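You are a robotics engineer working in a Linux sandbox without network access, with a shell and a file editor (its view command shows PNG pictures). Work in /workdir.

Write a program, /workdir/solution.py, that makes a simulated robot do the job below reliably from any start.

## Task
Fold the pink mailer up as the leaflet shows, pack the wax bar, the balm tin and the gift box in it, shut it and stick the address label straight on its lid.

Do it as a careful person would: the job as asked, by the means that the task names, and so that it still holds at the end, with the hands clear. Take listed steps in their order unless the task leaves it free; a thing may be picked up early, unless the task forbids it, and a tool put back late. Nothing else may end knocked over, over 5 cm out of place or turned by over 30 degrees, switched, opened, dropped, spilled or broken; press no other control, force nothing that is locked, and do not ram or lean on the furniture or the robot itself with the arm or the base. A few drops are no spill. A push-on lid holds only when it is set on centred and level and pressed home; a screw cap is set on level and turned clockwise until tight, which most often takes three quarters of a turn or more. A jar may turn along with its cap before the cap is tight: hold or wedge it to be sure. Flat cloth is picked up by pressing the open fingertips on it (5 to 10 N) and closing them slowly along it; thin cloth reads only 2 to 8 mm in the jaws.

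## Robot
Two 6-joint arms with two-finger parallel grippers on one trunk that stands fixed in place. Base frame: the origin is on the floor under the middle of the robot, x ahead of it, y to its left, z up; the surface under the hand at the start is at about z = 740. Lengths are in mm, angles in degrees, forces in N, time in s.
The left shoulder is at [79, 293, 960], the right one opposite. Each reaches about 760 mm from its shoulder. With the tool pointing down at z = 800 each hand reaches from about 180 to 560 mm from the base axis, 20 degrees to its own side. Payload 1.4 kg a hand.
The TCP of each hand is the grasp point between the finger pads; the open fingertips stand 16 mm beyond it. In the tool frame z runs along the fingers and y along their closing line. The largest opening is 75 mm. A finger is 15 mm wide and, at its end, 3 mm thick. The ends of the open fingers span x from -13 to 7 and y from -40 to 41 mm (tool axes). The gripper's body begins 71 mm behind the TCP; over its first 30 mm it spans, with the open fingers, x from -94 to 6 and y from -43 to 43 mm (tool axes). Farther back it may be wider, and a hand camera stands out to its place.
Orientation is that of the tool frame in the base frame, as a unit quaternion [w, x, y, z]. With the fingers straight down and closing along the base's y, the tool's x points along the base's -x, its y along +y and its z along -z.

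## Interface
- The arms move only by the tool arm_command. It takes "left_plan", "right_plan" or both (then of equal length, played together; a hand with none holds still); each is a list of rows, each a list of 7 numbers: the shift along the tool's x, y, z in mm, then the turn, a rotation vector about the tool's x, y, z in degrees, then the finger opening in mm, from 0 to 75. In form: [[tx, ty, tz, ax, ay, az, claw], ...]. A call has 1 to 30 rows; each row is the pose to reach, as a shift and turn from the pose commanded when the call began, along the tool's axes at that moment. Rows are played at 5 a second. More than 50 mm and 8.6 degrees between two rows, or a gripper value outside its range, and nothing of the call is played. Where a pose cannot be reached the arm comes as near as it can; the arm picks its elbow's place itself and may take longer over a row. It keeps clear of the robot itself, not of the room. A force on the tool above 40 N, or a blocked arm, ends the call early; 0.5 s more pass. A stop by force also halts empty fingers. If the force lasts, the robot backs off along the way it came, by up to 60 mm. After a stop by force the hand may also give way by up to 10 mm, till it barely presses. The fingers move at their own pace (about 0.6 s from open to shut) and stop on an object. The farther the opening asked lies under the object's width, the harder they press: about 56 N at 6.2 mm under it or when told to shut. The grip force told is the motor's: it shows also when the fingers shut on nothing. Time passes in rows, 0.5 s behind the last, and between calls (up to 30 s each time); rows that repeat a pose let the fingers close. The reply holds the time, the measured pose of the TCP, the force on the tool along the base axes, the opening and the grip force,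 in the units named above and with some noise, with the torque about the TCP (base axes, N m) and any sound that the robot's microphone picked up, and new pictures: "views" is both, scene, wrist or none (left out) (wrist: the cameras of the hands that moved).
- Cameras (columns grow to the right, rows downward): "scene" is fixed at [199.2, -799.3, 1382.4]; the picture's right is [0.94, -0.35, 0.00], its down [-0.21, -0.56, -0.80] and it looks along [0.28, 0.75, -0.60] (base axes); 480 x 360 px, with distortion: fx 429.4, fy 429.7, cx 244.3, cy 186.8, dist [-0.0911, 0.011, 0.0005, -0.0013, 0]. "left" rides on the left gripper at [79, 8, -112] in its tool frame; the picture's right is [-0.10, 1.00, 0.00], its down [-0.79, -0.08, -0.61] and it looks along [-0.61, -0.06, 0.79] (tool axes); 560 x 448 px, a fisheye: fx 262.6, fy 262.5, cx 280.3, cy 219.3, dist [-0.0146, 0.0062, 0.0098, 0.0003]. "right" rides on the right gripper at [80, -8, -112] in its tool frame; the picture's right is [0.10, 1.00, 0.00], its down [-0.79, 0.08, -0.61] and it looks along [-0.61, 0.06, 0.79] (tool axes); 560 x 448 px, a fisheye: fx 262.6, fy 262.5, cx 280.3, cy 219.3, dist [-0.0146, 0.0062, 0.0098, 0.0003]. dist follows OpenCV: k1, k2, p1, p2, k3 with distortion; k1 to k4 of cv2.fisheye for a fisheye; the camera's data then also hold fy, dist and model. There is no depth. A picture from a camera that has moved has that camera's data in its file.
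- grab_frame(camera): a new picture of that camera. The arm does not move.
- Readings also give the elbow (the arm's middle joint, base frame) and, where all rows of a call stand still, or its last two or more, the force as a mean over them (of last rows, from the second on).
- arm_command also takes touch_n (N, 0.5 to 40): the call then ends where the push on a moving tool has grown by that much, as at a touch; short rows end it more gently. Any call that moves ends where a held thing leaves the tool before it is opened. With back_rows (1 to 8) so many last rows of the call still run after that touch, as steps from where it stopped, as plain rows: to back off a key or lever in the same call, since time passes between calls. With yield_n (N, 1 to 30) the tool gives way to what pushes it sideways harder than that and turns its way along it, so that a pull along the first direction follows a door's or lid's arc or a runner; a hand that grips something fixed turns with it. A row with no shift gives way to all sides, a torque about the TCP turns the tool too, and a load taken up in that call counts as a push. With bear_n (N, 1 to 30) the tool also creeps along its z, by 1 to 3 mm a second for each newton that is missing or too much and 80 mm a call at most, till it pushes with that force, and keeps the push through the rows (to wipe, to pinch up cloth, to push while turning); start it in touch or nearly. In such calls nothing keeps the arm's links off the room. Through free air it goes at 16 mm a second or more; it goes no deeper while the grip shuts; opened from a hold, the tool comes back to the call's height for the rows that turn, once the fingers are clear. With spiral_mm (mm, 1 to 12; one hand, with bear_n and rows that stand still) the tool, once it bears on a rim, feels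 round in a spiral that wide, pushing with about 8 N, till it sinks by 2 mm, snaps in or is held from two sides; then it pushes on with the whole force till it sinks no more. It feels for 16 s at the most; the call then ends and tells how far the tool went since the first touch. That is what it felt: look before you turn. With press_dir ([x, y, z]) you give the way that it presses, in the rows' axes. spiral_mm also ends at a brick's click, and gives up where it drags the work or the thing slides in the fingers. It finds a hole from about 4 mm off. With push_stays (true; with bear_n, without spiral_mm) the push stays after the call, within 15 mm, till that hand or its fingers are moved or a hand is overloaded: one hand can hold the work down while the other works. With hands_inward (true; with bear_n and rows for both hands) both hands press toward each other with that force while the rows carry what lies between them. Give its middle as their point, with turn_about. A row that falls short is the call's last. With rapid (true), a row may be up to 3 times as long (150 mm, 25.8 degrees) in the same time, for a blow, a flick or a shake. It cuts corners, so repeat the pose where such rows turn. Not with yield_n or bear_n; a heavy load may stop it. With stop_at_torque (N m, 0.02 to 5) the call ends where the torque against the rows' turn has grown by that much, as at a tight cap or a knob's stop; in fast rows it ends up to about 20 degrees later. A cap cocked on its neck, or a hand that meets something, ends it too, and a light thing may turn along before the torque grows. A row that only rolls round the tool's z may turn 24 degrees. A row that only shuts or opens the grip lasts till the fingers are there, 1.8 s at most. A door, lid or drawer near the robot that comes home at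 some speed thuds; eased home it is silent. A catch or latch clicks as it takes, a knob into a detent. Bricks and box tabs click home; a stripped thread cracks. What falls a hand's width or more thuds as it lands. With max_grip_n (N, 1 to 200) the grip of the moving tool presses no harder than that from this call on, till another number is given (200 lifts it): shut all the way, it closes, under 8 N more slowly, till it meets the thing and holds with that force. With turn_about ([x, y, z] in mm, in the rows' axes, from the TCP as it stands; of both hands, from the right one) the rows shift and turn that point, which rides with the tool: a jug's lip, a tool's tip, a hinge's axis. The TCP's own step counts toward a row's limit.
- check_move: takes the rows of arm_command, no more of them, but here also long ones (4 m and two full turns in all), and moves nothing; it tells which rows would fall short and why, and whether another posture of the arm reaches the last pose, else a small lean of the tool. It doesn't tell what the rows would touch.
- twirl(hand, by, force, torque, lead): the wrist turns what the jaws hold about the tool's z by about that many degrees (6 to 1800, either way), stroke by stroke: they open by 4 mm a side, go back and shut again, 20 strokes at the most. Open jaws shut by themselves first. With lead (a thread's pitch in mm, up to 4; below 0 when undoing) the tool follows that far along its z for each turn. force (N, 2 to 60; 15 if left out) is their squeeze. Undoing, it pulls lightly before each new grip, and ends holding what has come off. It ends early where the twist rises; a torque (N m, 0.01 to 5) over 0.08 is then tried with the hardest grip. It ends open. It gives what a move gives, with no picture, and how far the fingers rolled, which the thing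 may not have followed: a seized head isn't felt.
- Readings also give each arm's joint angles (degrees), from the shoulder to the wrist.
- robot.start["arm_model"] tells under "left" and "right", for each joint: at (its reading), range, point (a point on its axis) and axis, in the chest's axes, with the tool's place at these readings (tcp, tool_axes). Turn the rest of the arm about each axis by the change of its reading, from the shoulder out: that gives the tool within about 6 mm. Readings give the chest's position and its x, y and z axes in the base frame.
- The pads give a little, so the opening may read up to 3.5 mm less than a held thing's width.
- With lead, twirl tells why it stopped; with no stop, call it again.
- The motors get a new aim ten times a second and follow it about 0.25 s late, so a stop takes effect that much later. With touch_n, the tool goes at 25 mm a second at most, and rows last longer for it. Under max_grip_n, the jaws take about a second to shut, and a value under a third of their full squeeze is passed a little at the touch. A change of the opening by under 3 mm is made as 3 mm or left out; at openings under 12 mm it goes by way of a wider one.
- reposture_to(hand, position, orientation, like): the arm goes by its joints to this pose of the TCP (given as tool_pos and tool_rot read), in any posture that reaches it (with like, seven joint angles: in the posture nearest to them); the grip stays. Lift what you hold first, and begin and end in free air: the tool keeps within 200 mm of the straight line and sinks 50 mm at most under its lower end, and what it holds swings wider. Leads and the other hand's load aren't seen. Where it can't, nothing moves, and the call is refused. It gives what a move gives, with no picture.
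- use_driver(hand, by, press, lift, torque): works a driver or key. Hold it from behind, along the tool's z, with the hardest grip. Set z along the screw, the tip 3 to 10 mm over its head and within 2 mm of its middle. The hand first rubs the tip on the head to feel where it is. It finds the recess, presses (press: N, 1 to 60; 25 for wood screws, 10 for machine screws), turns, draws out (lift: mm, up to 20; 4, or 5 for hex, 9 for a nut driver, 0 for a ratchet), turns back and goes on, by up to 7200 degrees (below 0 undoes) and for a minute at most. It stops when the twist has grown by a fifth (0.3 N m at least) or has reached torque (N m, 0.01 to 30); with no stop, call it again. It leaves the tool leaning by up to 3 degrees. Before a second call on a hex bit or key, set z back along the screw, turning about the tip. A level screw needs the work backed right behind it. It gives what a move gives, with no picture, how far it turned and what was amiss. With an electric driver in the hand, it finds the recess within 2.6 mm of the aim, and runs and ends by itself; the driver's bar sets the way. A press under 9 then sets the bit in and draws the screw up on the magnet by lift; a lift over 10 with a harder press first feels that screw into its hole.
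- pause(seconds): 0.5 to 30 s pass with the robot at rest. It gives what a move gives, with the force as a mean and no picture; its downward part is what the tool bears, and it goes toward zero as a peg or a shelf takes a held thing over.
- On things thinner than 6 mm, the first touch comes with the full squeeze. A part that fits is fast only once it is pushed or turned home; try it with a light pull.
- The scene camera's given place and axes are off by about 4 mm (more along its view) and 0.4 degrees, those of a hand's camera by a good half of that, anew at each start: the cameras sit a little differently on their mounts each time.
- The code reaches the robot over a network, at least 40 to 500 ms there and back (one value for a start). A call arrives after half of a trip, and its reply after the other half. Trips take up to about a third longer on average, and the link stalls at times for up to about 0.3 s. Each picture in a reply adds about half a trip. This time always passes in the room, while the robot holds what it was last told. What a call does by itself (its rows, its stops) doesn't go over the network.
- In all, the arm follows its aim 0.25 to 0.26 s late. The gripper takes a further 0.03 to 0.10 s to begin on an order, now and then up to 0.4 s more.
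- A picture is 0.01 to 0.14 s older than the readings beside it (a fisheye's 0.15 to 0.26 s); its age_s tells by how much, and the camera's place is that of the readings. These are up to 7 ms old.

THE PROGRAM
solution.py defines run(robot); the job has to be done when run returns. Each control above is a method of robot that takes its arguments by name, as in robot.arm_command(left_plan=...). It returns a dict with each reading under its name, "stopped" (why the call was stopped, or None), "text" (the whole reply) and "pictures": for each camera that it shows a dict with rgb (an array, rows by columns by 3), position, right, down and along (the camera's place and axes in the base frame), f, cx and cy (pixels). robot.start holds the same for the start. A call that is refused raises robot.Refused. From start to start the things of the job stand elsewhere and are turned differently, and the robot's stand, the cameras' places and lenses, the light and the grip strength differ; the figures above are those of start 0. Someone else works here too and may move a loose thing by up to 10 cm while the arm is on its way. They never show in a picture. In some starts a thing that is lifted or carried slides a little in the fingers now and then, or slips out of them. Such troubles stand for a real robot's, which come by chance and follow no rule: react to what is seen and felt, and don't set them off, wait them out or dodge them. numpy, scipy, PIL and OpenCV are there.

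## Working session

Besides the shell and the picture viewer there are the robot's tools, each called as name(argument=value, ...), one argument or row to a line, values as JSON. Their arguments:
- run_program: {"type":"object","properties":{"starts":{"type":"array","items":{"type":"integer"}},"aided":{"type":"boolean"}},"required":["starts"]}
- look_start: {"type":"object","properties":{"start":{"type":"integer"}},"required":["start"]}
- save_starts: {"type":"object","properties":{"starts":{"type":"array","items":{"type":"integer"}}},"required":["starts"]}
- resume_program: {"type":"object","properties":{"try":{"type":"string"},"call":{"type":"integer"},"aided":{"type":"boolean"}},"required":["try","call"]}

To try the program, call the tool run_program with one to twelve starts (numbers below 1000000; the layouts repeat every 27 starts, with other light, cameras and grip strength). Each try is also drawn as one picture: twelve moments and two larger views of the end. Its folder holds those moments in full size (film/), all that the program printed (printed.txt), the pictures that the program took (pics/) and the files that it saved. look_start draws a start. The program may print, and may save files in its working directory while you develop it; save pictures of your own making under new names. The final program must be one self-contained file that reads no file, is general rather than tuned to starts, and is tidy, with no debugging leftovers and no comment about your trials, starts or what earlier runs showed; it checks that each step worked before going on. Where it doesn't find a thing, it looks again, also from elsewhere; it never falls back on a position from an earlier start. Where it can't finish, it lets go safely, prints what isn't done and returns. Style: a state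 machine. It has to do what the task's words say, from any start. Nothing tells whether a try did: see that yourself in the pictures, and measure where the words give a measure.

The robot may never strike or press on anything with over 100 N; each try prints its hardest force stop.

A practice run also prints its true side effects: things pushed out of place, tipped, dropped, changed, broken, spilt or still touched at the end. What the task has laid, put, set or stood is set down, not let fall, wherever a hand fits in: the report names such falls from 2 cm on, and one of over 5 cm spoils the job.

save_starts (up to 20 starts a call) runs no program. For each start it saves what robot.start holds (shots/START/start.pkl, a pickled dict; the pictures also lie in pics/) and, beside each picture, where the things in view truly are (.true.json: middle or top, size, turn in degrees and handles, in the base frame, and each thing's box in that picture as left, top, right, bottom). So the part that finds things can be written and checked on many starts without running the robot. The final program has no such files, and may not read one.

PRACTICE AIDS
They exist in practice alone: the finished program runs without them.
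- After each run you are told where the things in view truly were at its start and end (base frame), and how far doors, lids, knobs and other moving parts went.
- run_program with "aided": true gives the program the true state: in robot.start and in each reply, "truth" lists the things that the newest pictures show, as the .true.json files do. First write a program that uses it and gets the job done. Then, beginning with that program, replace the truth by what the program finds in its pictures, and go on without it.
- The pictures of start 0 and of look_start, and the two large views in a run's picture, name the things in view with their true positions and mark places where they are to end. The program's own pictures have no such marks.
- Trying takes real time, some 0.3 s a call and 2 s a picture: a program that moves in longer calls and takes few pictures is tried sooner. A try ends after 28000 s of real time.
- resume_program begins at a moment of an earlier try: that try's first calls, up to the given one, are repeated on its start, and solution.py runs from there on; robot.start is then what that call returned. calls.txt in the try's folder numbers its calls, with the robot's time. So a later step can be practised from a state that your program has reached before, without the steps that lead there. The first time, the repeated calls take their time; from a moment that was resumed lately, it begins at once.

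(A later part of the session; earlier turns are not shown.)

```bash
cd /workdir && cat src/40_motion.py src/45_plan.py src/50_job.py
```

```text
# ---------------------------------------------------------------- moving

class Trouble(Exception):
    """A step did not go as it should."""


class NoRoom(Trouble):
    """There is no clear way for a hand."""


class Slipped(Trouble):
    """What the hand carried has left it."""


class Stop:
    """A place on a hand's way: its pose, its opening and the force that its fingertips exert."""

    def __init__(self, tool, opening=None, push=(0, 0, 0), angles=None):
        self.tool, self.opening, self.push, self.angles = tool, opening, push, angles or {}


def between(first, last, part):
    """The pose part of the way along the fingertips' straight line."""
    return first @ pose(TIP) @ nudge(difference(first @ pose(TIP), last @ pose(TIP)) * part) @ pose(-TIP)


def eased(run):
    """The rows after the first of a run (rows by arms by values), slowed down toward its end."""
    sizes = np.abs(np.diff(run[..., :6], axis=0) / [1, 1, 1, 2, 2, 2]).max((1, 2)) + 1e-3
    left, rows = np.r_[np.cumsum(sizes[::-1])[::-1], 0], np.arange(len(run))
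    marks = [float(rows[-1])]
    while marks[-1] > 1e-6:
        way = np.interp(marks[-1], rows, left)
        marks.append(max(marks[-1] - 1, np.interp(-(way + 0.15 + np.sqrt(1.2 * way)), -left, rows)))
    return np.apply_along_axis(lambda values: np.interp(marks[-2::-1], rows, values), 0, run)


class Hands:
    """Moves both arms to true poses and takes pictures."""

    def __init__(self, robot):
        self.robot = robot
        self.left, self.right = self.arms = [Arm(name, robot.start) for name in ("left", "right")]
        self.reply = robot.start
        self.clicks = 0
        self.touched = set()    # the folds that the fingers have worked on since the last look

    def call(self, control, **arguments):
        self.reply = getattr(self.robot, control)(**arguments)
        for arm in self.arms:
            arm.read(self.reply)
        self.clicks += sum(line.count("click") for line in self.reply["text"].splitlines() if line.startswith("heard"))
        return self.reply

    def look(self, arm):
        view = View(self.robot.grab_frame(camera=arm.name)["pictures"][arm.name])
        view.arm, view.q, view.slack, view.opening = arm, arm.q, arm.slack, arm.width
        view.told_mount = inverse(arm.reading) @ view.pose
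        view.pose = view.reckoned = arm.tool @ arm.true_mount
        return view

    def set_aim(self, arm, aim):
        """Give the motors an aim outright; after this it is known exactly."""
        arm.aim = aim
        x, y, z, w = Rotation.from_matrix(aim[:3, :3]).as_quat().tolist()
        self.call("reposture_to", hand=arm.name, position=aim[:3, 3].tolist(),
                  orientation=[w, x, y, z], like=np.insert(arm.angles(aim), 2, 0).tolist())

    def reposture(self, arm, tool):
        arm.wanted, arm.sense, arm.push = arm.motor_angles(tool), np.zeros(6), np.zeros(3)
        self.set_aim(arm, arm.chain(arm.wanted)[0])

    def drive(self, plans, openings=None, pushes=None, **options):
        """Play runs of motor angles, openings and forces, five a second."""
        openings = {arm: np.atleast_1d(run) for arm, run in (openings or {}).items()}
        pushes = {arm: np.atleast_2d(run) for arm, run in (pushes or {}).items()}
        count = max(len(run) for runs in (plans, openings, pushes) for run in runs.values())

        def padded(run):
            return np.asarray(run, float)[np.minimum(np.arange(count), len(run) - 1)]

        tracks = {}
        for arm in {**plans, **openings, **pushes}:
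            q = np.clip(padded(plans.get(arm, [arm.wanted])), arm.limits[:, 0] + 3, arm.limits[:, 1] - 3)
            tracks[arm] = ([arm.aim, *arm.aims(q, padded(pushes.get(arm, [arm.push])))],
                           padded(openings.get(arm, [arm.opening])))
        rows = []
        for i in range(count):
            sixes = {arm: difference(aims[i], aims[i + 1]) for arm, (aims, _) in tracks.items()}
            size = max(max(np.linalg.norm(s[:3]) / 48, np.linalg.norm(s[3:]) / 8, 1e-6) for s in sixes.values())
            rows += [{arm: (aims[i] @ nudge(sixes[arm] * part), widths[i]) for arm, (aims, widths) in tracks.items()}
                     for part in steps(0, 1, 1 / size)]
        while rows:
            turns = [max(np.linalg.norm(difference(arm.aim, row[arm][0])[3:]) for arm in row) for row in rows[:30]]
            count = np.sum(np.maximum.accumulate(turns) < 160)
            part, rows = rows[:count], rows[count:]
            arguments = {arm.name + "_plan": [[*difference(arm.aim, row[arm][0]).tolist(), float(row[arm][1])]
                                              for row in part] for arm in tracks}
            for arm in tracks:
                arm.aim, arm.opening = part[-1][arm]
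            reply = self.call("arm_command", **arguments, **options)
            why = reply["stopped"] or ("out of reach" if "short by" in reply["text"] else "")
            slipped = "left the tool" in why
            if slipped and not any(arm.held for arm in tracks):      # a fold gave way between the fingers
                done = int(re.search(r"\d+", why + " 30").group())
                for arm in tracks:
                    self.set_aim(arm, part[:done][-1][arm][0])
                rows = part[min(done, len(part) - 1):] + rows
            elif why:
                for arm in tracks:
                    self.reposture(arm, arm.tool)
                raise (Slipped if slipped else Trouble)(f"the arm was stopped: {why}")

    def play(self, runs, **options):
        """Play rows of motor angles, opening and force for each arm, with a gentle end."""
        rows = eased(np.stack([[np.r_[arm.wanted, arm.opening, arm.push], *run] for arm, run in runs.items()], 1))
        self.drive(*[{arm: rows[:, i, part] for i, arm in enumerate(runs)} for part in (slice(6), 6, slice(7, 10))],
                   **options)

    def together(self, ways, stride=20.0, twist=5.0, **options):
        """Take hands along straight lines through their stops, in step with each other."""
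        runs = {arm: [] for arm in ways}
        last = {arm: (arm.goal, np.r_[arm.opening, arm.push]) for arm in ways}
        for stops in zip(*ways.values()):
            stops = [stop if isinstance(stop, Stop) else Stop(stop) for stop in stops]
            sixes = [difference(last[arm][0] @ pose(TIP), stop.tool @ pose(TIP)) for arm, stop in zip(ways, stops)]
            size = max(max(np.linalg.norm(six[:3]) / stride, np.linalg.norm(six[3:]) / twist, 1) for six in sixes)
            for arm, stop in zip(ways, stops):
                self.touched.update(stop.angles)
                tool, rest = last[arm]
                last[arm] = stop.tool, np.r_[rest[0] if stop.opening is None else stop.opening, stop.push]
                parts = steps(0, 1, 1 / size)
                angles = arm.motor_angles(np.array([between(tool, stop.tool, part) for part in parts]))
                runs[arm] += list(np.c_[angles, rest + np.outer(parts, last[arm][1] - rest)])
        self.play(runs, **options)

    def move(self, arm, *stops, **options):
        self.together({arm: stops}, **options)

    def swing(self, targets, openings=None):
        """Take hands to poses through free air, by the joints."""
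        changes = {arm: arm.motor_angles(tool) - arm.wanted for arm, tool in targets.items()}
        size = np.abs(np.array([*changes.values()]) / [4, 4, 5, 6, 6, 7]).max() + 1e-6
        self.play({arm: [np.r_[arm.wanted + change * part, (openings or {}).get(arm, arm.opening), 0, 0, 0]
                         for part in steps(0, 1, 1 / size)] for arm, change in changes.items()})
        for arm, change in changes.items():
            arm.learn_friction(np.abs(change) > 4)

    def press(self, arm, force):
        """Build up a force on what the fingertips touch."""
        self.drive({}, pushes={arm: np.linspace(arm.push, force, 4)[1:]})

    def insist(self, arms, direction, most, tolerance=2.0):
        """Push harder along a direction until the fingertips have got there; gives what is still missing."""
        for attempt in range(6):
            missing = {arm: (apply(arm.goal, TIP) - apply(arm.tool, TIP)) @ direction for arm in arms}
            more = {arm: min(way / (direction @ arm.compliance() @ direction), most - arm.push @ direction, 3)
                    for arm, way in missing.items() if way > tolerance}
            if max(more.values(), default=0) < 0.2 or attempt == 5:
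                return max(missing.values())
            self.drive({}, pushes={arm: arm.push + np.outer(steps(0, force, 1), direction) for arm, force in more.items()})

    def steer(self, ways, **options):
        """Take hands from stop to stop, and make up by force for what their fingertips fall short."""
        extra = {arm: np.zeros(3) for arm in ways}
        for stops in zip(*ways.values()):
            self.together({arm: [Stop(stop.tool, stop.opening, stop.push + extra[arm], stop.angles)]
                           for arm, stop in zip(ways, stops)}, stride=3, **options)
            self.note(('steer', *[arm.push.round(1).tolist() for arm in ways]))
            for arm in ways:
                extra[arm] += 0.7 * np.linalg.solve(arm.compliance(), apply(arm.goal, TIP) - apply(arm.tool, TIP))
                extra[arm] *= min(1, 4 / (np.linalg.norm(extra[arm]) + 1e-9))

    def grip(self, arm, opening, **options):
        self.drive({}, {arm: [opening] * 2}, **options)


class Careful(Hands):
    """Chooses among ways by how clear they keep of the room, the mailer and the other arm."""

    AMPLE = 12.0

    def __init__(self, robot):
        super().__init__(robot)
        self.box = None         # the mailer's frame
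        self.angles = {}        # its folds
        self.things = {}        # placed solids of what else is on the table

    def other(self, arm):
        return self.left if arm is self.right else self.right

    def leeway(self, arm, stops, beat=-np.inf):
        """The least room (mm) at any of the stops; the search ends once it is down to `beat`."""
        other, least = self.other(arm), self.AMPLE
        for margin in arm.margin([stop.tool for stop in stops]):
            least = min(least, 3 * (margin - 3))
        partner = arm_solids(other, other.goal, other.opening)
        opening, angles = arm.opening, dict(self.angles)
        for stop in stops:
            if least <= beat:
                break
            opening = opening if stop.opening is None else stop.opening
            angles.update(stop.angles)
            solids, boards = arm_solids(arm, stop.tool, opening), mailer_solids(self.box, angles)
            fingers = {name: solids.pop(name) for name in list(solids) if name.startswith(("tip", "finger"))}
            standing = {name: board for name, board in boards.items()
                        if name not in stop.angles and apply(board[1], board[0].middle)[2] > TABLE_Z + 5}
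            least = gap({**solids, **fingers}, {**partner, **PLATFORM}, least + 8)[0] - 8
            least = gap(solids, {**boards, **TABLE, **self.things}, least)[0]
            least = gap(fingers, {**standing, **self.things}, least - 6)[0] + 6
        return least

    def roomiest(self, arm, way, *choices, least=-5.0):
        """The choices, preferred ones first, for which way(*choice) leaves the most room."""
        best, most = None, -np.inf
        for choice in itertools.product(*choices):
            room = self.leeway(arm, way(*choice), most + 1)
            if room > most + 1:
                best, most = choice, room
        if most < least:
            raise NoRoom(f"there is no room for the {arm.name} hand")
        return best

    def reach(self, arm, tool, opening=None):
        """Bring a free hand to a pose, by a detour where the direct way is tight."""
        opening = arm.opening if opening is None else opening

        def corners(rise, back, out):
            aside = shift(-back, arm.side * out, rise)
            return [self.reachable(arm, aside @ end) for end in (arm.goal, tool) if rise or back or out] + [tool]

        def way(*detour):
            qs = [arm.wanted, *arm.motor_angles(np.array(corners(*detour)))]
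            return [Stop(arm.true_pose(a + (b - a) * part), opening) for a, b in zip(qs, qs[1:])
                    for part in steps(0, 1, 1 / (np.abs((b - a) / [4, 5, 6, 8, 10, 15]).max() + 1e-6))]

        least = min(self.leeway(arm, [Stop(arm.goal, opening)]), 0) - 5
        for corner in corners(*self.roomiest(arm, way, (0, 60, 130), (0, 60), (0, 80), least=least)):
            self.swing({arm: corner}, {arm: opening})

    def reachable(self, arm, tool, about=TIP, margin=8.0):
        """The pose, with the fingers swung away from the shoulder as far as the reach asks."""
        point = apply(tool, about)
        axis = unit(np.cross(point - arm.base, Z))
        options = np.array([turn(axis, angle, point) @ tool for angle in range(0, 60, 2)])
        return options[np.argmax(np.minimum(arm.margin(options), margin))]



# ---------------------------------------------------------------- finding things

CALIBRATION_POSES = [       # place over the blank, yaw, pitch and lean, for the left hand
    (-40, 130, 130, -30, 0, 0), (-80, 20, 110, 15, 20, -20), (-30, -20, 70, -45, 5, 10),
    (60, 30, 120, -110, 25, 20), (130, 90, 80, -130, 0, 25), (40, 60, 60, -60, 35, -5),
    (-100, 60, 70, -20, -10, -10), (10, 150, 70, -85, 15, 0)]


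class Finder(Careful):

    def __init__(self, robot):
        super().__init__(robot)
        self.locked = set()     # the folds that can no longer move
        self.wares = {}         # the wares' poses
        self.packed = set()
        self.label = None       # the label's pose on the feeder
        self.label_in_hand = None

    def hand(self, *where, **how):
        """A hand's pose, given in the mailer's frame."""
        return self.box @ hand_pose(*where, **how)

    def lookout(self, arm):
        return self.reachable(arm, self.hand((-25, arm.side * 150, 175), -arm.side * 65, 45))

    def find_mailer(self):
        for x, y, yaw in ((310, 170, -35), (420, 260, -10), (330, 300, 25)):
            for arm in sorted(self.arms, key=lambda arm: arm.side * arm.reading[1, 3]):
                self.reposture(arm, self.reachable(arm, hand_pose((x, arm.side * y, 950), arm.side * yaw, 5)))
            scene = View(self.robot.grab_frame(camera="scene")["pictures"]["scene"])
            self.box, share = find_blank([scene, *map(self.look, self.arms)])
            log('blank', self.box[:3, 3], heading(self.box), share)
            if share > 0.5:
                return
        raise Trouble("the flat mailer is not to be seen")

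    def calibrate(self):
        """Learn where the hands truly are, from how their cameras see the blank."""
        views = {arm: [] for arm in self.arms}
        for arm, other in (self.arms, self.arms[::-1]):
            for i, (x, y, z, yaw, pitch, lean) in enumerate(CALIBRATION_POSES):
                tool = hand_pose(self.box[:3, 3] + (x, arm.side * y, z), arm.side * yaw, pitch, arm.side * lean)
                aside = hand_pose((330, other.side * 400, 930), other.side * 10, 10)
                self.swing({arm: self.reachable(arm, tool), other: aside}, {arm: 0 if i % 3 == 2 else 75})
                views[arm].append(self.look(arm))
            self.move(arm, shift(z=70) @ arm.goal)
        self.swing({arm: self.lookout(arm) for arm in self.arms})
        mounts, fits = {}, []
        for arm, seen in views.items():
            seen.append(self.look(arm))
            fits += [(view, *fit) for view in seen if (fit := camera_over_blank(view, self.box))]
            arm.mount = arm.mount @ nudge(np.mean([difference(arm.mount, view.told_mount) for view in seen], 0))
            mounts[arm] = mount_from_fingers(arm, seen)
        self.box, misfit = calibrate_arms(self.arms, fits, mounts, self.box)
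        places = [Tracker([self.sight(arm)], self.box, {}, PANELS).fit(()).box for arm in self.arms]
        log('calibrated', len(fits), misfit, self.box[:3, 3], heading(self.box), difference(*places))
        if len(fits) < 14 or misfit > 1.8 or np.abs(difference(*places)).max() > 8:
            for arm in self.arms:
                arm.errors = Arm.ERROR_MEAN
            raise Trouble("the pictures of the blank do not agree")

    def sight(self, viewer):
        """A new picture from a hand's camera, with all that may hide something in it."""
        solids = [at for arm in self.arms for name, at in arm_solids(arm, arm.tool, arm.width).items()
                  if arm is not viewer or name not in ("camera", "wrist", "wrist motor", *arm.held)]
        return Sight(self.look(viewer), solids)

    def track(self, unsure=()):
        """See where the mailer stands and how it is folded; the unsure folds may be at any angle."""
        sights = [self.sight(arm) for arm in self.arms if np.linalg.norm((arm.tool - self.box)[:2, 3]) < 260]
        for sight in sights:
            sight.disregard([(CONTENTS, self.box)] * bool(self.packed)
                            + [(solid, arm.tool @ at) for arm in self.arms for solid, at in arm.held.values()])
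        fit = Tracker(sights, self.box, self.angles, self.locked).fit(unsure)
        self.tracked(fit)
        if fit.share() < 0.75:
            raise Trouble("the mailer does not look as it should")
        self.box, self.angles, self.touched = fit.box, fit.angles, set()

    def inspect(self, *arms, unsure=()):
        """Take free hands to where they overlook the mailer, and see how it stands."""
        for _ in range(2):
            before = self.box
            for arm in arms:
                if np.abs(difference(arm.goal, self.lookout(arm))).max() > 15:
                    self.reach(arm, self.lookout(arm), 75)
            self.track(unsure)
            if np.abs(difference(before, self.box)).max() < 25:
                return

    def survey(self, arm, *places):
        """Sights of the table round the places, one after the other."""
        for x, y in places:
            tool = hand_pose((np.clip(x - 40, 280, 480), np.clip(y, -480, 480), TABLE_Z + 190), 0, 10)
            with suppress(NoRoom):
                self.reach(arm, self.reachable(arm, tool), 75)
                yield self.sight(arm)

    def beside_mailer(self, side):
        return [self.box[:2, 3] + (x, side * y) for x, y in ((70, 340), (-50, 300), (160, 380), (40, 470), (-60, 170), (120, 190))]

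    def locate(self, sights, ware):
        """Note where a ware lies, if the sights show it."""
        at, match = find_ware(sights, ware)
        if match < 0.45:
            return False
        at, share = fit_outline(sights, ware.colour, ware.coloured, at @ shift(z=-ware.size[2]),
                                (20, 20, 0.5, 0, 0, 0 if ware.round else 15))
        self.located(ware, at, match, share)
        if share < 0.4:
            return False
        self.wares[ware], self.things[ware.name] = at, (ware.solid, at)
        return True

    def find_wares(self, wares, *likely):
        for sight in self.survey(self.left, *likely, *self.beside_mailer(1)):
            wares = [ware for ware in wares if not self.locate([sight], ware)]
            if not wares:
                return
        raise Trouble(f"the {wares[0].name} is not to be seen")

    def locate_label(self, sight, near):
        """Note where the label lies on the feeder, if the sight shows it near a pose."""
        at, share = fit_outline([sight], paper, LABEL_CORNERS, near, (20, 20, 0.5, 0, 0, 15))
        self.located(None, at, 0, share)
        if share > 0.4:
            self.label = on_table(*at[:2, 3], heading(at), FEEDER_Z)
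            self.things.update(feeder=(FEEDER, self.label), label=(LABEL, self.label))
        return share > 0.4

    def find_label(self):
        likely = [] if self.label is None else [self.label[:2, 3] + (40, 0)]
        for sight in self.survey(self.right, *likely, *self.beside_mailer(-1)):
            near, match = find_feeder([sight])
            if match > 1.15 and self.locate_label(sight, near):
                return
        raise Trouble("the label is not to be seen on its feeder")
```

```bash
cd /workdir && cat src/60_fold.py
```

```text
# ---------------------------------------------------------------- folding

TOE = np.array([-6.0, 0.0, 15.2])       # the fingertip's corner on its slanted side
HEEL = np.array([6.0, 0.0, 15.2])       # and that on its straight side
CREASE_TORQUE = 1.2                     # N mm for each mm of a crease that is being folded


def springs_back_to(angle):
    return 0.56 * max(angle - 12.5, 0)


class Folder(Finder):

    def along(self, *direction):
        return self.box[:3, :3] @ direction

    def on_panel(self, name, angle, radius, across, **others):
        """A point on a panel's outer face at some fold, the way out from the crease, and the way it folds."""
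        _, point, axis, _ = PANELS[name]
        at = panel_poses(self.box, {**self.angles, **others, name: angle})[name]
        out = np.cross(Z, axis)
        return apply(at, point + across * np.abs(axis) + radius * out - CARD / 2 * Z), at[:3, :3] @ out, at[:3, 2]

    def pushing(self, name, angle, radius, across, attitude, opening=None, edgewise=0.0, effort=1.0, **others):
        """The stop at which a hand holds a panel at an angle, against its crease."""
        point, out, onward = self.on_panel(name, angle, radius, across, **others)
        _, _, axis, outline = PANELS[name]
        force = effort * CREASE_TORQUE * np.ptp(outline @ axis) * min(angle / 12.5, 1) / radius
        return Stop(pose(point, self.box[:3, :3]) @ attitude, opening, force * onward - edgewise * out,
                    {**others, name: angle})

    def pin(self, arm, x, y, yaw, pitch, force=22.0):
        """Hold the mailer down with the open fingertips."""
        tool = self.hand((x, arm.side * y, CARD + 7 * sin(pitch)), -arm.side * yaw, pitch)
        self.reach(arm, shift(z=80) @ tool, 56)
        self.move(arm, tool)
        self.press(arm, -force * Z)
        arm.holding = True

    def unpin(self, *arms, rise=90.0):
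        for arm in arms:
            arm.holding = False
        self.together({arm: [Stop(arm.tool), shift(z=8) @ arm.tool] for arm in arms}, stride=3)
        self.together({arm: [shift(z=rise) @ arm.goal] for arm in arms})

    def drag(self, target):
        """Slide the flat blank with the fingertips of both hands."""
        def hold(arm, box, y, lean):
            return box @ hand_pose((0, arm.side * y, CARD + 2), -arm.side * 15, 12, arm.side * lean)

        ways, holds = {}, {}
        for arm in self.arms:
            choice = self.roomiest(arm, lambda *choice: [Stop(hold(arm, box, *choice), 0) for box in (self.box, target)],
                                   (140, 120, 105), (0, 15))
            first, last, holds[arm] = [hold(arm, box, *choice) for box in (self.box, target, pose())]
            self.reach(arm, shift(z=40) @ first, 0)
            way = apply(last, TIP) - apply(first, TIP)
            push = 2.7 * way / max(np.linalg.norm(way), 4) - 5 * Z
            ways[arm] = [first, *[Stop(first, push=-5 * Z)] * 2, Stop(first, push=push), Stop(last, push=push)]
        self.together(ways, stride=8, twist=2)
        left, right = [apply(arm.tool, TIP) for arm in self.arms]
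        self.box = on_table(*left[:2], atan2(*(left - right)[1::-1]) - 90) @ shift(y=-apply(holds[self.left], TIP)[1])
        self.note('dragged')
        self.unpin(*self.arms)

    def scoop(self, arm, name, across, yaw, length, force):
        """Raise a flat flap's edge on one corner of a fingertip, and slip the other corner in under it.

        Gives the function for further stops of this finger under the flap.
        """
        side = np.sign(np.cross(Z, PANELS[name][2]) @ turn(Z, yaw)[:3, 1])

        def stop(angle, radius, twist, pitch, lean, edgewise=0.0, opening=60, effort=1.0, down=0.0):
            attitude = hand_pose((0, 0, 0), yaw + side * twist, pitch, -side * lean, TOE + side * opening / 2 * Y)
            result = self.pushing(name, angle, radius, across, attitude, opening, edgewise, effort)
            result.push -= down * Z
            return result

        beside = stop(0, length + 8, -8, 0, 6)
        self.reach(arm, shift(z=40) @ beside.tool, beside.opening)
        self.move(arm, beside, stride=15)
        self.move(arm, stop(0, length + 8, -8, 0, 6, down=2), stop(0, length - 1, -8, 0, 6, 2, down=2),
                  *[stop(0, length - 1, -8, 0, 6, force, down=2)] * 2, stride=3)
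        self.note('edge')
        lift = atan2(7.5, length)
        self.move(arm, stop(0.7 * lift, length, -8, 25, 6, force), stop(lift, length, -8, 35, 35, force),
                  stop(lift, length, 8, 35, 35, force), stride=4, twist=4)
        self.note('under')
        return stop

    def raise_front(self, arm):
        stop = self.scoop(arm, "front", arm.side * 45, -arm.side * 90, WALL, 6)
        self.move(arm, stop(20, 65, 8, 38, 38, 6), stop(35, 62, 4, 40, 38, 4), stop(50, 58, 0, 42, 35, 2),
                  stop(70, 52, 0, 45, 25, 0, 30), *[stop(angle, 50, 0, 45, 10, 0, 20) for angle in (90, 110, 125, 140)],
                  stride=6)
        self.note('over')
        self.insist([arm], self.on_panel("front", 140, 0, 0)[2], 9)
        self.call("pause", seconds=4)
        self.note('insisted')
        self.move(arm, *[stop(angle, 50, 0, 45, 10, 0, 20, 0) for angle in (120, 95, 72)], stride=10)
        self.angles["front"] = springs_back_to(140)
        self.move(arm, shift(z=45) @ arm.goal)
        self.note('front up')

    def right_front(self, arm):
        """Push the front wall upright again."""
        attitude = hand_pose((0, 0, 0), -arm.side * 90, 25, arm.side * 32, TIP + arm.side * 2.5 * Y)
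        stops = [self.pushing("front", angle, 48, arm.side * 50, attitude, 0, 0, effort)
                 for angle, effort in ((60, 0), (72, 0), (90, 0.4))]
        self.reach(arm, shift(z=35) @ stops[0].tool, 0)
        self.move(arm, *stops, stride=8)
        self.note('pushed')
        self.move(arm, stops[1], stops[0], shift(z=35) @ stops[0].tool, stride=6)
        self.note('front')

    def sweep(self, arm, name, across, length=51.7, peak=135, seconds=5):
        """Fold in an ear or a wing that stands free in the air, with the inner face of a finger."""
        parent = inverse(self.box) @ panel_poses(self.box, self.angles)[PANELS[name][0]]
        tilt = atan2(parent[2, 0], parent[0, 0])

        def stop(pitch, wedge, angle, radius, opening, effort=1.0):
            corner = (6 * np.sign(pitch - tilt), arm.side * opening / 2, 15.2)
            attitude = pose(axes=parent[:3, :3]) @ hand_pose((0, 0, 0), 0, pitch - tilt, -arm.side * wedge, corner)
            result = self.pushing(name, angle, radius, across, attitude, opening, 0, effort)
            result.angles = {name: max(angle, 0)}
            return result

        def way(pitch, wedge):
            return [stop(pitch, wedge, -10, length + 6, 24, 0), stop(pitch, wedge, -10, length - 6, 24, 0),
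                    stop(pitch, wedge, 10, length - 9, 24), stop(pitch, wedge, 35, length - 13, 24),
                    *[stop(pitch, np.interp(angle, (35, 95), (wedge, 5)), angle, length - 15, 24)
                      for angle in steps(35, peak, 20)]]

        pitch, wedge = self.roomiest(arm, way, (20, 10, 30, 0, 40), (50, 40))
        stops = way(pitch, wedge)
        self.reach(arm, pose(self.along(0, arm.side * 15, 10)) @ stops[0].tool, 24)
        self.move(arm, *stops, stride=8)
        self.note('swept')
        self.insist([arm], self.on_panel(name, peak, 0, 0)[2], 5)
        self.call("pause", seconds=seconds)
        self.note('insisted')
        rest = springs_back_to(peak)
        self.move(arm, *[stop(pitch, 10, angle, length - 15, 40, 0) for angle in steps(peak, rest - 12, 20)], stride=12)
        self.angles[name] = rest
        self.move(arm, Stop(arm.goal @ shift(z=-50), angles={name: rest}))
        self.note(name)

    def fold_flat_ear(self, arm):
        name = arm.name + " back ear"
        stop = self.scoop(arm, name, 82, 0, 51.7, 4.5)
        self.move(arm, stop(22, 51.5, 8, 35, 38, 4), stop(38, 49, 4, 35, 38, 3), stop(55, 44, 0, 35, 32, 1),
                  stop(75, 38, 0, 25, 20, 0, 30), *[stop(angle, 36, 0, 20, 10, 0, 20) for angle in (95, 115, 135)],
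                  stride=6)
        self.note('over')
        self.insist([arm], self.on_panel(name, 135, 0, 0)[2], 5)
        self.note('insisted')
        self.move(arm, *[stop(angle, 36, 0, 20, 10, 0, 30, 0) for angle in (115, 90, 62)], stride=10)
        self.angles[name] = springs_back_to(130)
        self.move(arm, arm.goal @ shift(z=-45))
        self.note(name)

    def on_ear(self, arm, lead, wall, opening=None, down=0.0, box=None):
        """The stop of a hand that holds its back ear by the faces; the wall's angle exceeds its pitch by lead."""
        upright = hand_pose((28, arm.side * EAR_AT, 33), 0, 90 - lead)
        return Stop((self.box if box is None else box) @ turn(-Y, wall - 90, PANELS["back"][1]) @ upright,
                    opening, -down * Z, {"back": wall, arm.name + " back ear": 90})

    def take_ear(self, arm):
        def way(lead):
            grasp = self.on_ear(arm, lead, self.angles.get("back", 0), 36)
            return [Stop(grasp.tool @ shift(z=-40), 36, angles=grasp.angles), grasp]

        arm.lead, = self.roomiest(arm, way, range(40, -31, -5))
        self.reach(arm, way(arm.lead)[0].tool, 36)
        self.move(arm, way(arm.lead)[1])
        self.grip(arm, 0, max_grip_n=45)
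        self.note('gripped')
        self.holds(arm, 1, 5)

    def heave(self, arm, angle):
        """Turn the back wall by the ear that a hand holds."""
        self.move(arm, *[self.on_ear(arm, arm.lead, wall, None, 7) for wall in steps(self.angles.get("back", 0), angle, 5)],
                  twist=4)
        self.angles["back"] = angle
        self.note('heaved')

    def carry(self, target):
        """Move the mailer by what both hands hold of it."""
        change, lift = target @ inverse(self.box), shift(z=5)
        self.together({arm: [lift @ arm.tool, lift @ change @ arm.tool, Stop(change @ arm.tool, push=arm.push)]
                       for arm in self.arms}, stride=10, twist=2)
        self.box = target
        self.note('carried')

    def clamp_ears(self, arm):
        """Take the ends of both ears of a side, and draw them down to the floor: both walls stand upright."""
        def stop(y, z, down=0):
            return Stop(self.hand((4.5, arm.side * y, z), 0, 29), None, -down * Z,
                        {f"{arm.name} {wall} ear": 90 for wall in ("front", "back")})

        self.reach(arm, stop(93, 22).tool @ shift(z=-65), 34)
        self.move(arm, stop(93, 22), stride=12)
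        self.move(arm, Stop(stop(EAR_AT, 22).tool, 14))
        self.grip(arm, 0, max_grip_n=10)
        self.note('light')
        self.move(arm, stop(EAR_AT, 20, 14), stop(EAR_AT, 12, 14), stride=2)
        self.note('down')
        self.grip(arm, 0, max_grip_n=45)
        self.move(arm, Stop(arm.tool, push=-10 * Z))
        self.angles.update(front=91, back=91)
        self.note('clamped')
        self.holds(arm, 1, 5)

    def holds(self, arm, least, most):
        """Check by the opening that the fingers have shut on as much card as they should."""
        arm.holding = least <= arm.width <= most or DRY
        if not arm.holding:
            raise Trouble(f"the {arm.name} hand has shut on {arm.width:.0f} mm")

    def let_go(self, arm, opening=36, rise=45):
        arm.holding = False
        self.move(arm, Stop(arm.tool))
        self.grip(arm, opening)
        self.move(arm, arm.goal @ shift(z=-rise))

    def raise_side(self, arm):
        name = arm.name + " outer"
        stop = self.scoop(arm, name, 0, 0, SIDE_FLAP, 3.5)
        self.move(arm, stop(11, 133, 8, 35, 42, 3), stop(19, 127, 4, 30, 55, 1.5), stop(28, 115, 0, 25, 65, 0, 50),
                  stop(40, 100, 0, 25, 65, 0, 50), stop(55, 96, 0, 25, 58, 0, 50), stride=8)
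        self.note('half up')
        self.move(arm, *[stop(angle, 96, 0, 25, 50, 0, 60) for angle in (70, 85, 96)], stride=8)
        self.note('side up')
        self.move(arm, *[stop(angle, radius, 0, 25, 60, 0, 60, 0) for angle, radius in ((80, 100), (60, 100), (38, 105), (35, 160))])
        self.angles[name] = springs_back_to(90)
        self.note(name)

    def roll_side(self, arm):
        """Roll a side wall down over the ears with one finger while the other backs it, and pinch it flat."""
        side = arm.name

        def stop(outer, roll, radius, lean, opening, effort=1.0):
            top = np.interp(roll, (0, 25, 100, 160, 180), (0, 13, 65, 80, 70))
            attitude = hand_pose((0, 0, 0), 0, 48, -arm.side * lean, (5, -arm.side * opening / 2, 15.2))
            return self.pushing(side + " inner", roll - top, radius, 28, attitude, opening, 0, effort,
                                **{side + " outer": outer, side + " top": top})

        outer, roll = self.angles[side + " outer"], self.angles.get(side + " top", 0) + self.angles.get(side + " inner", 0)
        first = stop(outer - 10, roll, 48, 42, 10, 0)
        self.reach(arm, first.tool @ shift(z=-45), 10)
        self.move(arm, first, *[stop(angle, roll + 10, 48, 45, 10) for angle in steps(outer, 90, 20)], stride=12)
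        self.note('upright')
        self.move(arm, *[stop(90, *row) for row in (
            (25, 48, 45, 60), (45, 48, 40, 72), (70, 47, 33, 74), (95, 46, 22, 66), (120, 46, 10, 53),
            (140, 47, 3, 43, 0.7), (160, 48, 0, 27, 0.4), (175, 48, 0, 15, 0))], stride=6)
        self.note('rolled')
        self.grip(arm, 0, max_grip_n=45)
        self.note('pinched')
        if arm.width > 12:
            raise Trouble(f"the {side} wall does not go down")

    def lock(self, *names):
        self.locked.update(names)
        self.angles.update(dict.fromkeys(names, 90))

    def press_tabs(self, arm):
        """Bear on the rolled wall with the palm, and work it with the fingers until its tabs click home."""
        home = {f"{arm.name} {part}": 90 for part in ("outer", "top", "inner")}
        self.clicks = 0
        self.grip(arm, 13)
        self.move(arm, Stop(self.hand((32, arm.side * 89, 18), 0, 48), None, -3 * Z, home), stride=4)
        for force in (12, 12, 16, 16, 20, 20, 24, 24):
            self.press(arm, -force * Z)
            self.grip(arm, 0)
            self.grip(arm, 13)
            self.note(force)
            if self.clicks:
                break
        else:
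            if not DRY: raise Trouble(f"the tabs of the {arm.name} wall do not click home")
        self.lock(*home, arm.name + " front ear", arm.name + " back ear")
        self.move(arm, Stop(arm.tool), Stop(self.hand((10, arm.side * 89.8, 42), 0, 48), angles=home), stride=6)
        self.grip(arm, 0)
        self.press(arm, -8 * Z)
        self.holds(arm, 6, 12)

    def hold_wall(self, arm, x=5, pitch=40):
        """Take a finished side wall by its faces."""
        wall = {f"{arm.name} {part}": 90 for part in ("outer", "top", "inner", "front ear", "back ear")}
        tool = self.hand((x, arm.side * 89.8, 45), 0, pitch)
        self.reach(arm, tool @ shift(z=-50), 36)
        self.move(arm, Stop(tool, angles=wall))
        self.grip(arm, 0, max_grip_n=30)
        self.press(arm, -6 * Z)
        self.holds(arm, 6, 12)
```

```bash
cd /workdir && cat src/90_states.py exp/full.py
```

```text
# ---------------------------------------------------------------- the states

class Machine(Labeller):
    """Each state does one step of the job, checks it, and gives the next state.

    A state that raises Trouble is entered again after the hands have made room and looked anew.
    """

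    TRIES = 4

    def work(self):
        state, failures = self.finding_the_mailer, Counter()
        while state:
            try:
                state = state()
                self.reached(state)
            except (Trouble, self.robot.Refused) as trouble:
                if state != self.making_room:
                    self.interrupted = state
                if isinstance(trouble, Slipped):
                    self.left.held, self.label_in_hand = {}, None
                step = self.interrupted.__name__.replace("_", " ")
                print(f"Trouble while {step}: {trouble}.")
                failures[step] += 1
                state = self.making_room if failures[step] < self.TRIES else self.giving_up

    def back_off(self, arm):
        """Ease off, open the fingers and draw a hand out of the mailer."""
        arm.holding = False
        if apply(arm.tool, TIP)[2] < TABLE_Z + 165 or arm.width < 70:
            self.let_go(arm, np.clip(arm.width + 12, 36, 75))
            self.move(arm, self.reachable(arm, shift(z=40) @ arm.goal))

    def making_room(self):
        idle = [arm for arm in self.arms if not (arm.holding and arm.width > 0.8) and not arm.held
                and not (arm is self.right and self.label_in_hand is not None)]
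        for arm in idle:
            self.back_off(arm)
        if self.interrupted != self.finding_the_mailer:
            self.inspect(*idle, unsure=self.touched)
        return self.interrupted

    def giving_up(self):
        print(f"Not done: {self.interrupted.__name__.replace('_', ' ')}, and the steps after it.")
        for arm in self.arms:
            with suppress(Trouble, self.robot.Refused):
                for _, held in arm.held.values():
                    self.move(arm, shift(z=TRAY_Z - (arm.tool @ held)[2, 3]) @ arm.goal, stride=6)
            with suppress(Trouble, self.robot.Refused):
                if arm is self.left or self.label_in_hand is None:
                    self.back_off(arm)
        return None

    def expect(self, name, least, most=180):
        if not least <= self.angles.get(name, 0) <= most:
            raise Trouble(f"the {name} stands at {self.angles.get(name, 0):.0f} degrees")

    def lacks(self, name, least):
        return self.angles.get(name, 0) < least

    def free_place(self, solids, y):
        """The place nearest to the best one for both arms at which the solids keep clear of the other things."""
        def cost(place):
            room = gap({i: (solid, place) for i, solid in enumerate(solids)}, self.things, 18)[0]
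            return 2 * abs(place[0, 3] - 410 - 0.3 * max(-40 - place[1, 3], 0)) + abs(place[1, 3] - y) - 30 * room

        return min((on_table(x, y, 0) for x in range(395, 445, 15) for y in range(-160, 110, 6)), key=cost)

    def centre_mailer(self, solids):
        target = self.free_place(solids, -10)
        if np.abs(difference(self.box, target)[:2]).max() > 12:
            self.carry(target)

    def keep_ear(self, arm):
        if not arm.holding:
            self.take_ear(arm)

    def finding_the_mailer(self):
        self.find_mailer()
        self.calibrate()
        return self.finding_the_other_things

    def finding_the_other_things(self):
        self.find_wares(WARES)
        x, y = self.wares[GIFT][:2, 3] - self.wares[TIN][:2, 3]
        self.things["tray"] = TRAY, on_table(*self.wares[WAX][:2, 3], atan2(y, x))
        self.find_label()
        return self.placing_the_blank

    def placing_the_blank(self):
        target = self.free_place([*BOARDS.values(), ELBOW_ROOM[1], EAR_ROOM], -40)
        self.inspect(*self.arms)
        for _ in range(3):
            miss = difference(target, self.box)
            if np.linalg.norm(miss[:2]) < 8 and abs(miss[5]) < 4:
                return self.raising_the_front_wall
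            self.drag(target)
            self.inspect(*self.arms)
        raise Trouble("the blank does not come along")

    def raising_the_front_wall(self):
        if not self.left.holding:
            self.pin(self.left, 45, 60, 90, 45)
            self.inspect(self.right)
        if self.lacks("front", 60):
            self.raise_front(self.right)
            self.inspect(self.right, unsure=["front"])
        self.expect("front", 60)
        return self.folding_the_right_ears

    def folding_the_right_ears(self):
        if self.lacks("right front ear", 58):
            self.sweep(self.right, "right front ear", -85)
            self.inspect(self.right, unsure=["right front ear"])
        if self.lacks("right back ear", 58):
            self.fold_flat_ear(self.right)
            self.inspect(self.right, unsure=["right back ear"])
        self.expect("right front ear", 58)
        self.expect("right back ear", 58)
        return self.lifting_the_back_wall

    def lifting_the_back_wall(self):
        self.keep_ear(self.right)
        if self.left.holding:
            self.unpin(self.left)
        self.heave(self.right, 25)
        self.inspect(self.left)
        self.expect("back", 15)
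        return self.folding_the_left_ears

    def folding_the_left_ears(self):
        if not self.right.holding:
            return self.lifting_the_back_wall
        for name, across in (("left front ear", -85), ("left back ear", 85)):
            if self.lacks(name, 62):
                self.sweep(self.left, name, across)
                self.inspect(self.left, unsure=[name])
            self.expect(name, 62)
        return self.raising_the_left_side

    def raising_the_left_side(self):
        self.keep_ear(self.right)
        self.heave(self.right, min(self.right.lead + 46, 50))
        self.inspect(self.left)
        if self.lacks("left outer", 22):
            self.raise_side(self.left)
            self.inspect(self.left, unsure=["left outer"])
        self.expect("left outer", 22)
        return self.changing_hands

    def changing_hands(self):
        self.keep_ear(self.left)
        if self.right.holding:
            self.carry(self.free_place([ELBOW_ROOM[-1], block((-60, 160), (0, 170), (0, 30))], -10))
            self.let_go(self.right)
        self.inspect(self.right)
        return self.raising_the_right_side

    def raising_the_right_side(self):
        self.keep_ear(self.left)
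        if self.lacks("right outer", 22):
            self.raise_side(self.right)
            self.inspect(self.right, unsure=["right outer"])
        self.expect("right outer", 22)
        return self.standing_the_walls_upright

    def standing_the_walls_upright(self):
        self.keep_ear(self.left)
        if not self.right.holding:
            self.heave(self.left, min(self.left.lead + 54, 88))
            self.inspect(self.right)
            if self.lacks("front", 80):
                self.right_front(self.right)
            self.clamp_ears(self.right)
        self.centre_mailer([block((-70, 70), (-235, 235), (50, 110))])
        self.let_go(self.left)
        self.inspect(self.left, unsure=["back", "left outer"])
        return self.rolling_the_left_wall

    def rolling_the_left_wall(self):
        if not self.left.holding:
            if self.lacks("back", 80) or self.lacks("front", 84):
                self.let_go(self.right)
                self.inspect(*self.arms)
                return self.changing_hands
            self.roll_side(self.left)
            self.press_tabs(self.left)
        if self.right.holding:
            self.let_go(self.right)
        self.inspect(self.right, unsure=["right outer"])
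        return self.rolling_the_right_wall

    def rolling_the_right_wall(self):
        if "right inner" not in self.locked:
            self.roll_side(self.right)
            self.press_tabs(self.right)
        if self.right.holding:
            self.centre_mailer([block((-70, 100), (-200, 200), (50, 110))])
            self.let_go(self.right, rise=100)
        self.lock("front", "back")
        self.inspect(self.right)
        return self.leaning_the_lid_back

    def leaning_the_lid_back(self):
        self.lean_lid(self.right)
        self.inspect(self.right, unsure=["lid"])
        self.expect("lid", -45, -15)
        self.let_go(self.left, rise=70)
        return self.packing

    def packing(self):
        if self.left.held:
            ware = next(ware for ware in WARES if ware.name in self.left.held)
        else:
            ware = next(ware for ware in WARES if ware not in self.packed)
            self.find_wares([ware], self.wares[ware][:2, 3])
            self.pick(self.left, ware)
        self.inspect(self.right)
        self.put(self.left, ware)
        self.count_contents(self.left)
        if ware not in self.packed:
            raise Trouble(f"the {ware.name} does not lie in its place")
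        return self.packing if len(self.packed) < len(WARES) else self.creasing_the_tuck_flap

    def creasing_the_tuck_flap(self):
        if not self.left.holding:
            self.inspect(*self.arms)
            self.hold_wall(self.left)
            self.inspect(self.right)
        if self.lacks("tuck", 33):
            self.crease_tuck(self.right)
            self.inspect(self.right, unsure=["lid", "tuck"])
        self.expect("tuck", 33)
        self.let_go(self.left, rise=70)
        return self.folding_the_wings

    def folding_the_wings(self):
        self.inspect(*self.arms)
        self.fold_wings()
        self.inspect(*self.arms, unsure=["lid", "left wing", "right wing"])
        self.expect("left wing", 38)
        self.expect("right wing", 38)
        return self.lowering_the_lid

    def lowering_the_lid(self):
        self.lower_lid()
        self.inspect(*self.arms, unsure=["lid", "tuck", "left wing", "right wing"])
        self.expect("lid", 30)
        self.expect("left wing", 80)
        self.expect("right wing", 80)
        return self.tucking_the_flap_in

    def tucking_the_flap_in(self):
        if not self.left.holding:
            self.bear_on_wall(self.left)
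            self.inspect(self.right)
        self.tuck_in(self.right)
        self.inspect(self.right, unsure=["lid", "tuck"])
        self.expect("tuck", 85)
        return self.pressing_the_lid_shut

    def pressing_the_lid_shut(self):
        self.press_lid(self.right)
        if self.left.holding:
            self.unpin(self.left)
        self.inspect(*self.arms, unsure=["lid"])
        self.expect("lid", 86)
        return self.taking_the_label

    def taking_the_label(self):
        self.find_label()
        self.take_label(self.right)
        return self.sticking_the_label_on

    def sticking_the_label_on(self):
        if self.label_in_hand is None:
            return self.taking_the_label if self.label_on_lid() is None else self.smoothing_the_label
        self.lay_label(self.right)
        return self.smoothing_the_label

    def smoothing_the_label(self):
        self.smooth_label(self.left)
        self.inspect(self.right, self.left)
        offset = self.label_on_lid()
        if offset is None:
            raise Trouble("the label is not on the lid")
        if abs(offset[5]) > 8:
            print(f"Not done: the label sticks {abs(offset[5]):.0f} degrees askew.")
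        return None
class Job(Aided,Machine):
    TRIES=3
    def reached(j,state):
        j.state=state and state.__name__; mark(j,str(j.state)+(str(len(j.packed)) if j.state=='packing' else ''))
    def tracked(j,fit):
        r=j.robot; seen={}; fresh=set(); an=dict(fit.angles); e=''
        for p in r.pics[-len(fit.sights):]:
            seen.update({k:t for n,t in p['truth'].items() for k in [NAMES.get(n[12:])] if k in p['fresh']}); fresh|=set(p['fresh'])
        an.update({k:r.ang[k] for k in fresh})
        if len(seen)>2:
            B=true_box(seen,an)
            if not hasattr(j,'gauge'): j.gauge=j.box@inverse(B)
            e=difference(j.gauge@B,fit.box)[[0,1,5]]
        last=_LAST.setdefault('fit',{})
        ks=[k for k in PANELS if k in an and (abs(fit.angles.get(k,0)-an[k])>4 and k not in j.locked or abs(fit.angles.get(k,0)-last.get(k,0))>4)]; last.update({k:fit.angles.get(k,0) for k in ks})
        log(f'[{r.n}] seen',I([*fit.box[:2,3],heading(fit.box)]),e,f'sh{fit.share():.2f}',' '.join(f'{short(k)}={fit.angles.get(k,0):.0f}'+(f'/{an[k]:.0f}' if k in fresh else '') for k in ks))
    def located(j,w,at,m,share):
        t=j.robot.truth.get(w.name if w else 'address label'); e=''
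        if t and hasattr(j,'gauge'): e=np.r_[apply(at,(0,0,w.size[2]/2 if w else 0))-apply(j.gauge,t['centre']),wrap(heading(at)-heading(j.gauge)-t['yaw'],90)*(not(w and w.round))],t['tilt']
        log('    at',w.name[:4] if w else 'label',I(apply(inverse(j.box),at[:3,3])),m,share,*e)
def print(*a,p=print): log('!!',*a)
def experiment(j):
    if getattr(j,'state',None):
        first=getattr(j,j.state); j.__class__=type('J',(Job,),dict(finding_the_mailer=lambda s:first))
    j.work()
```

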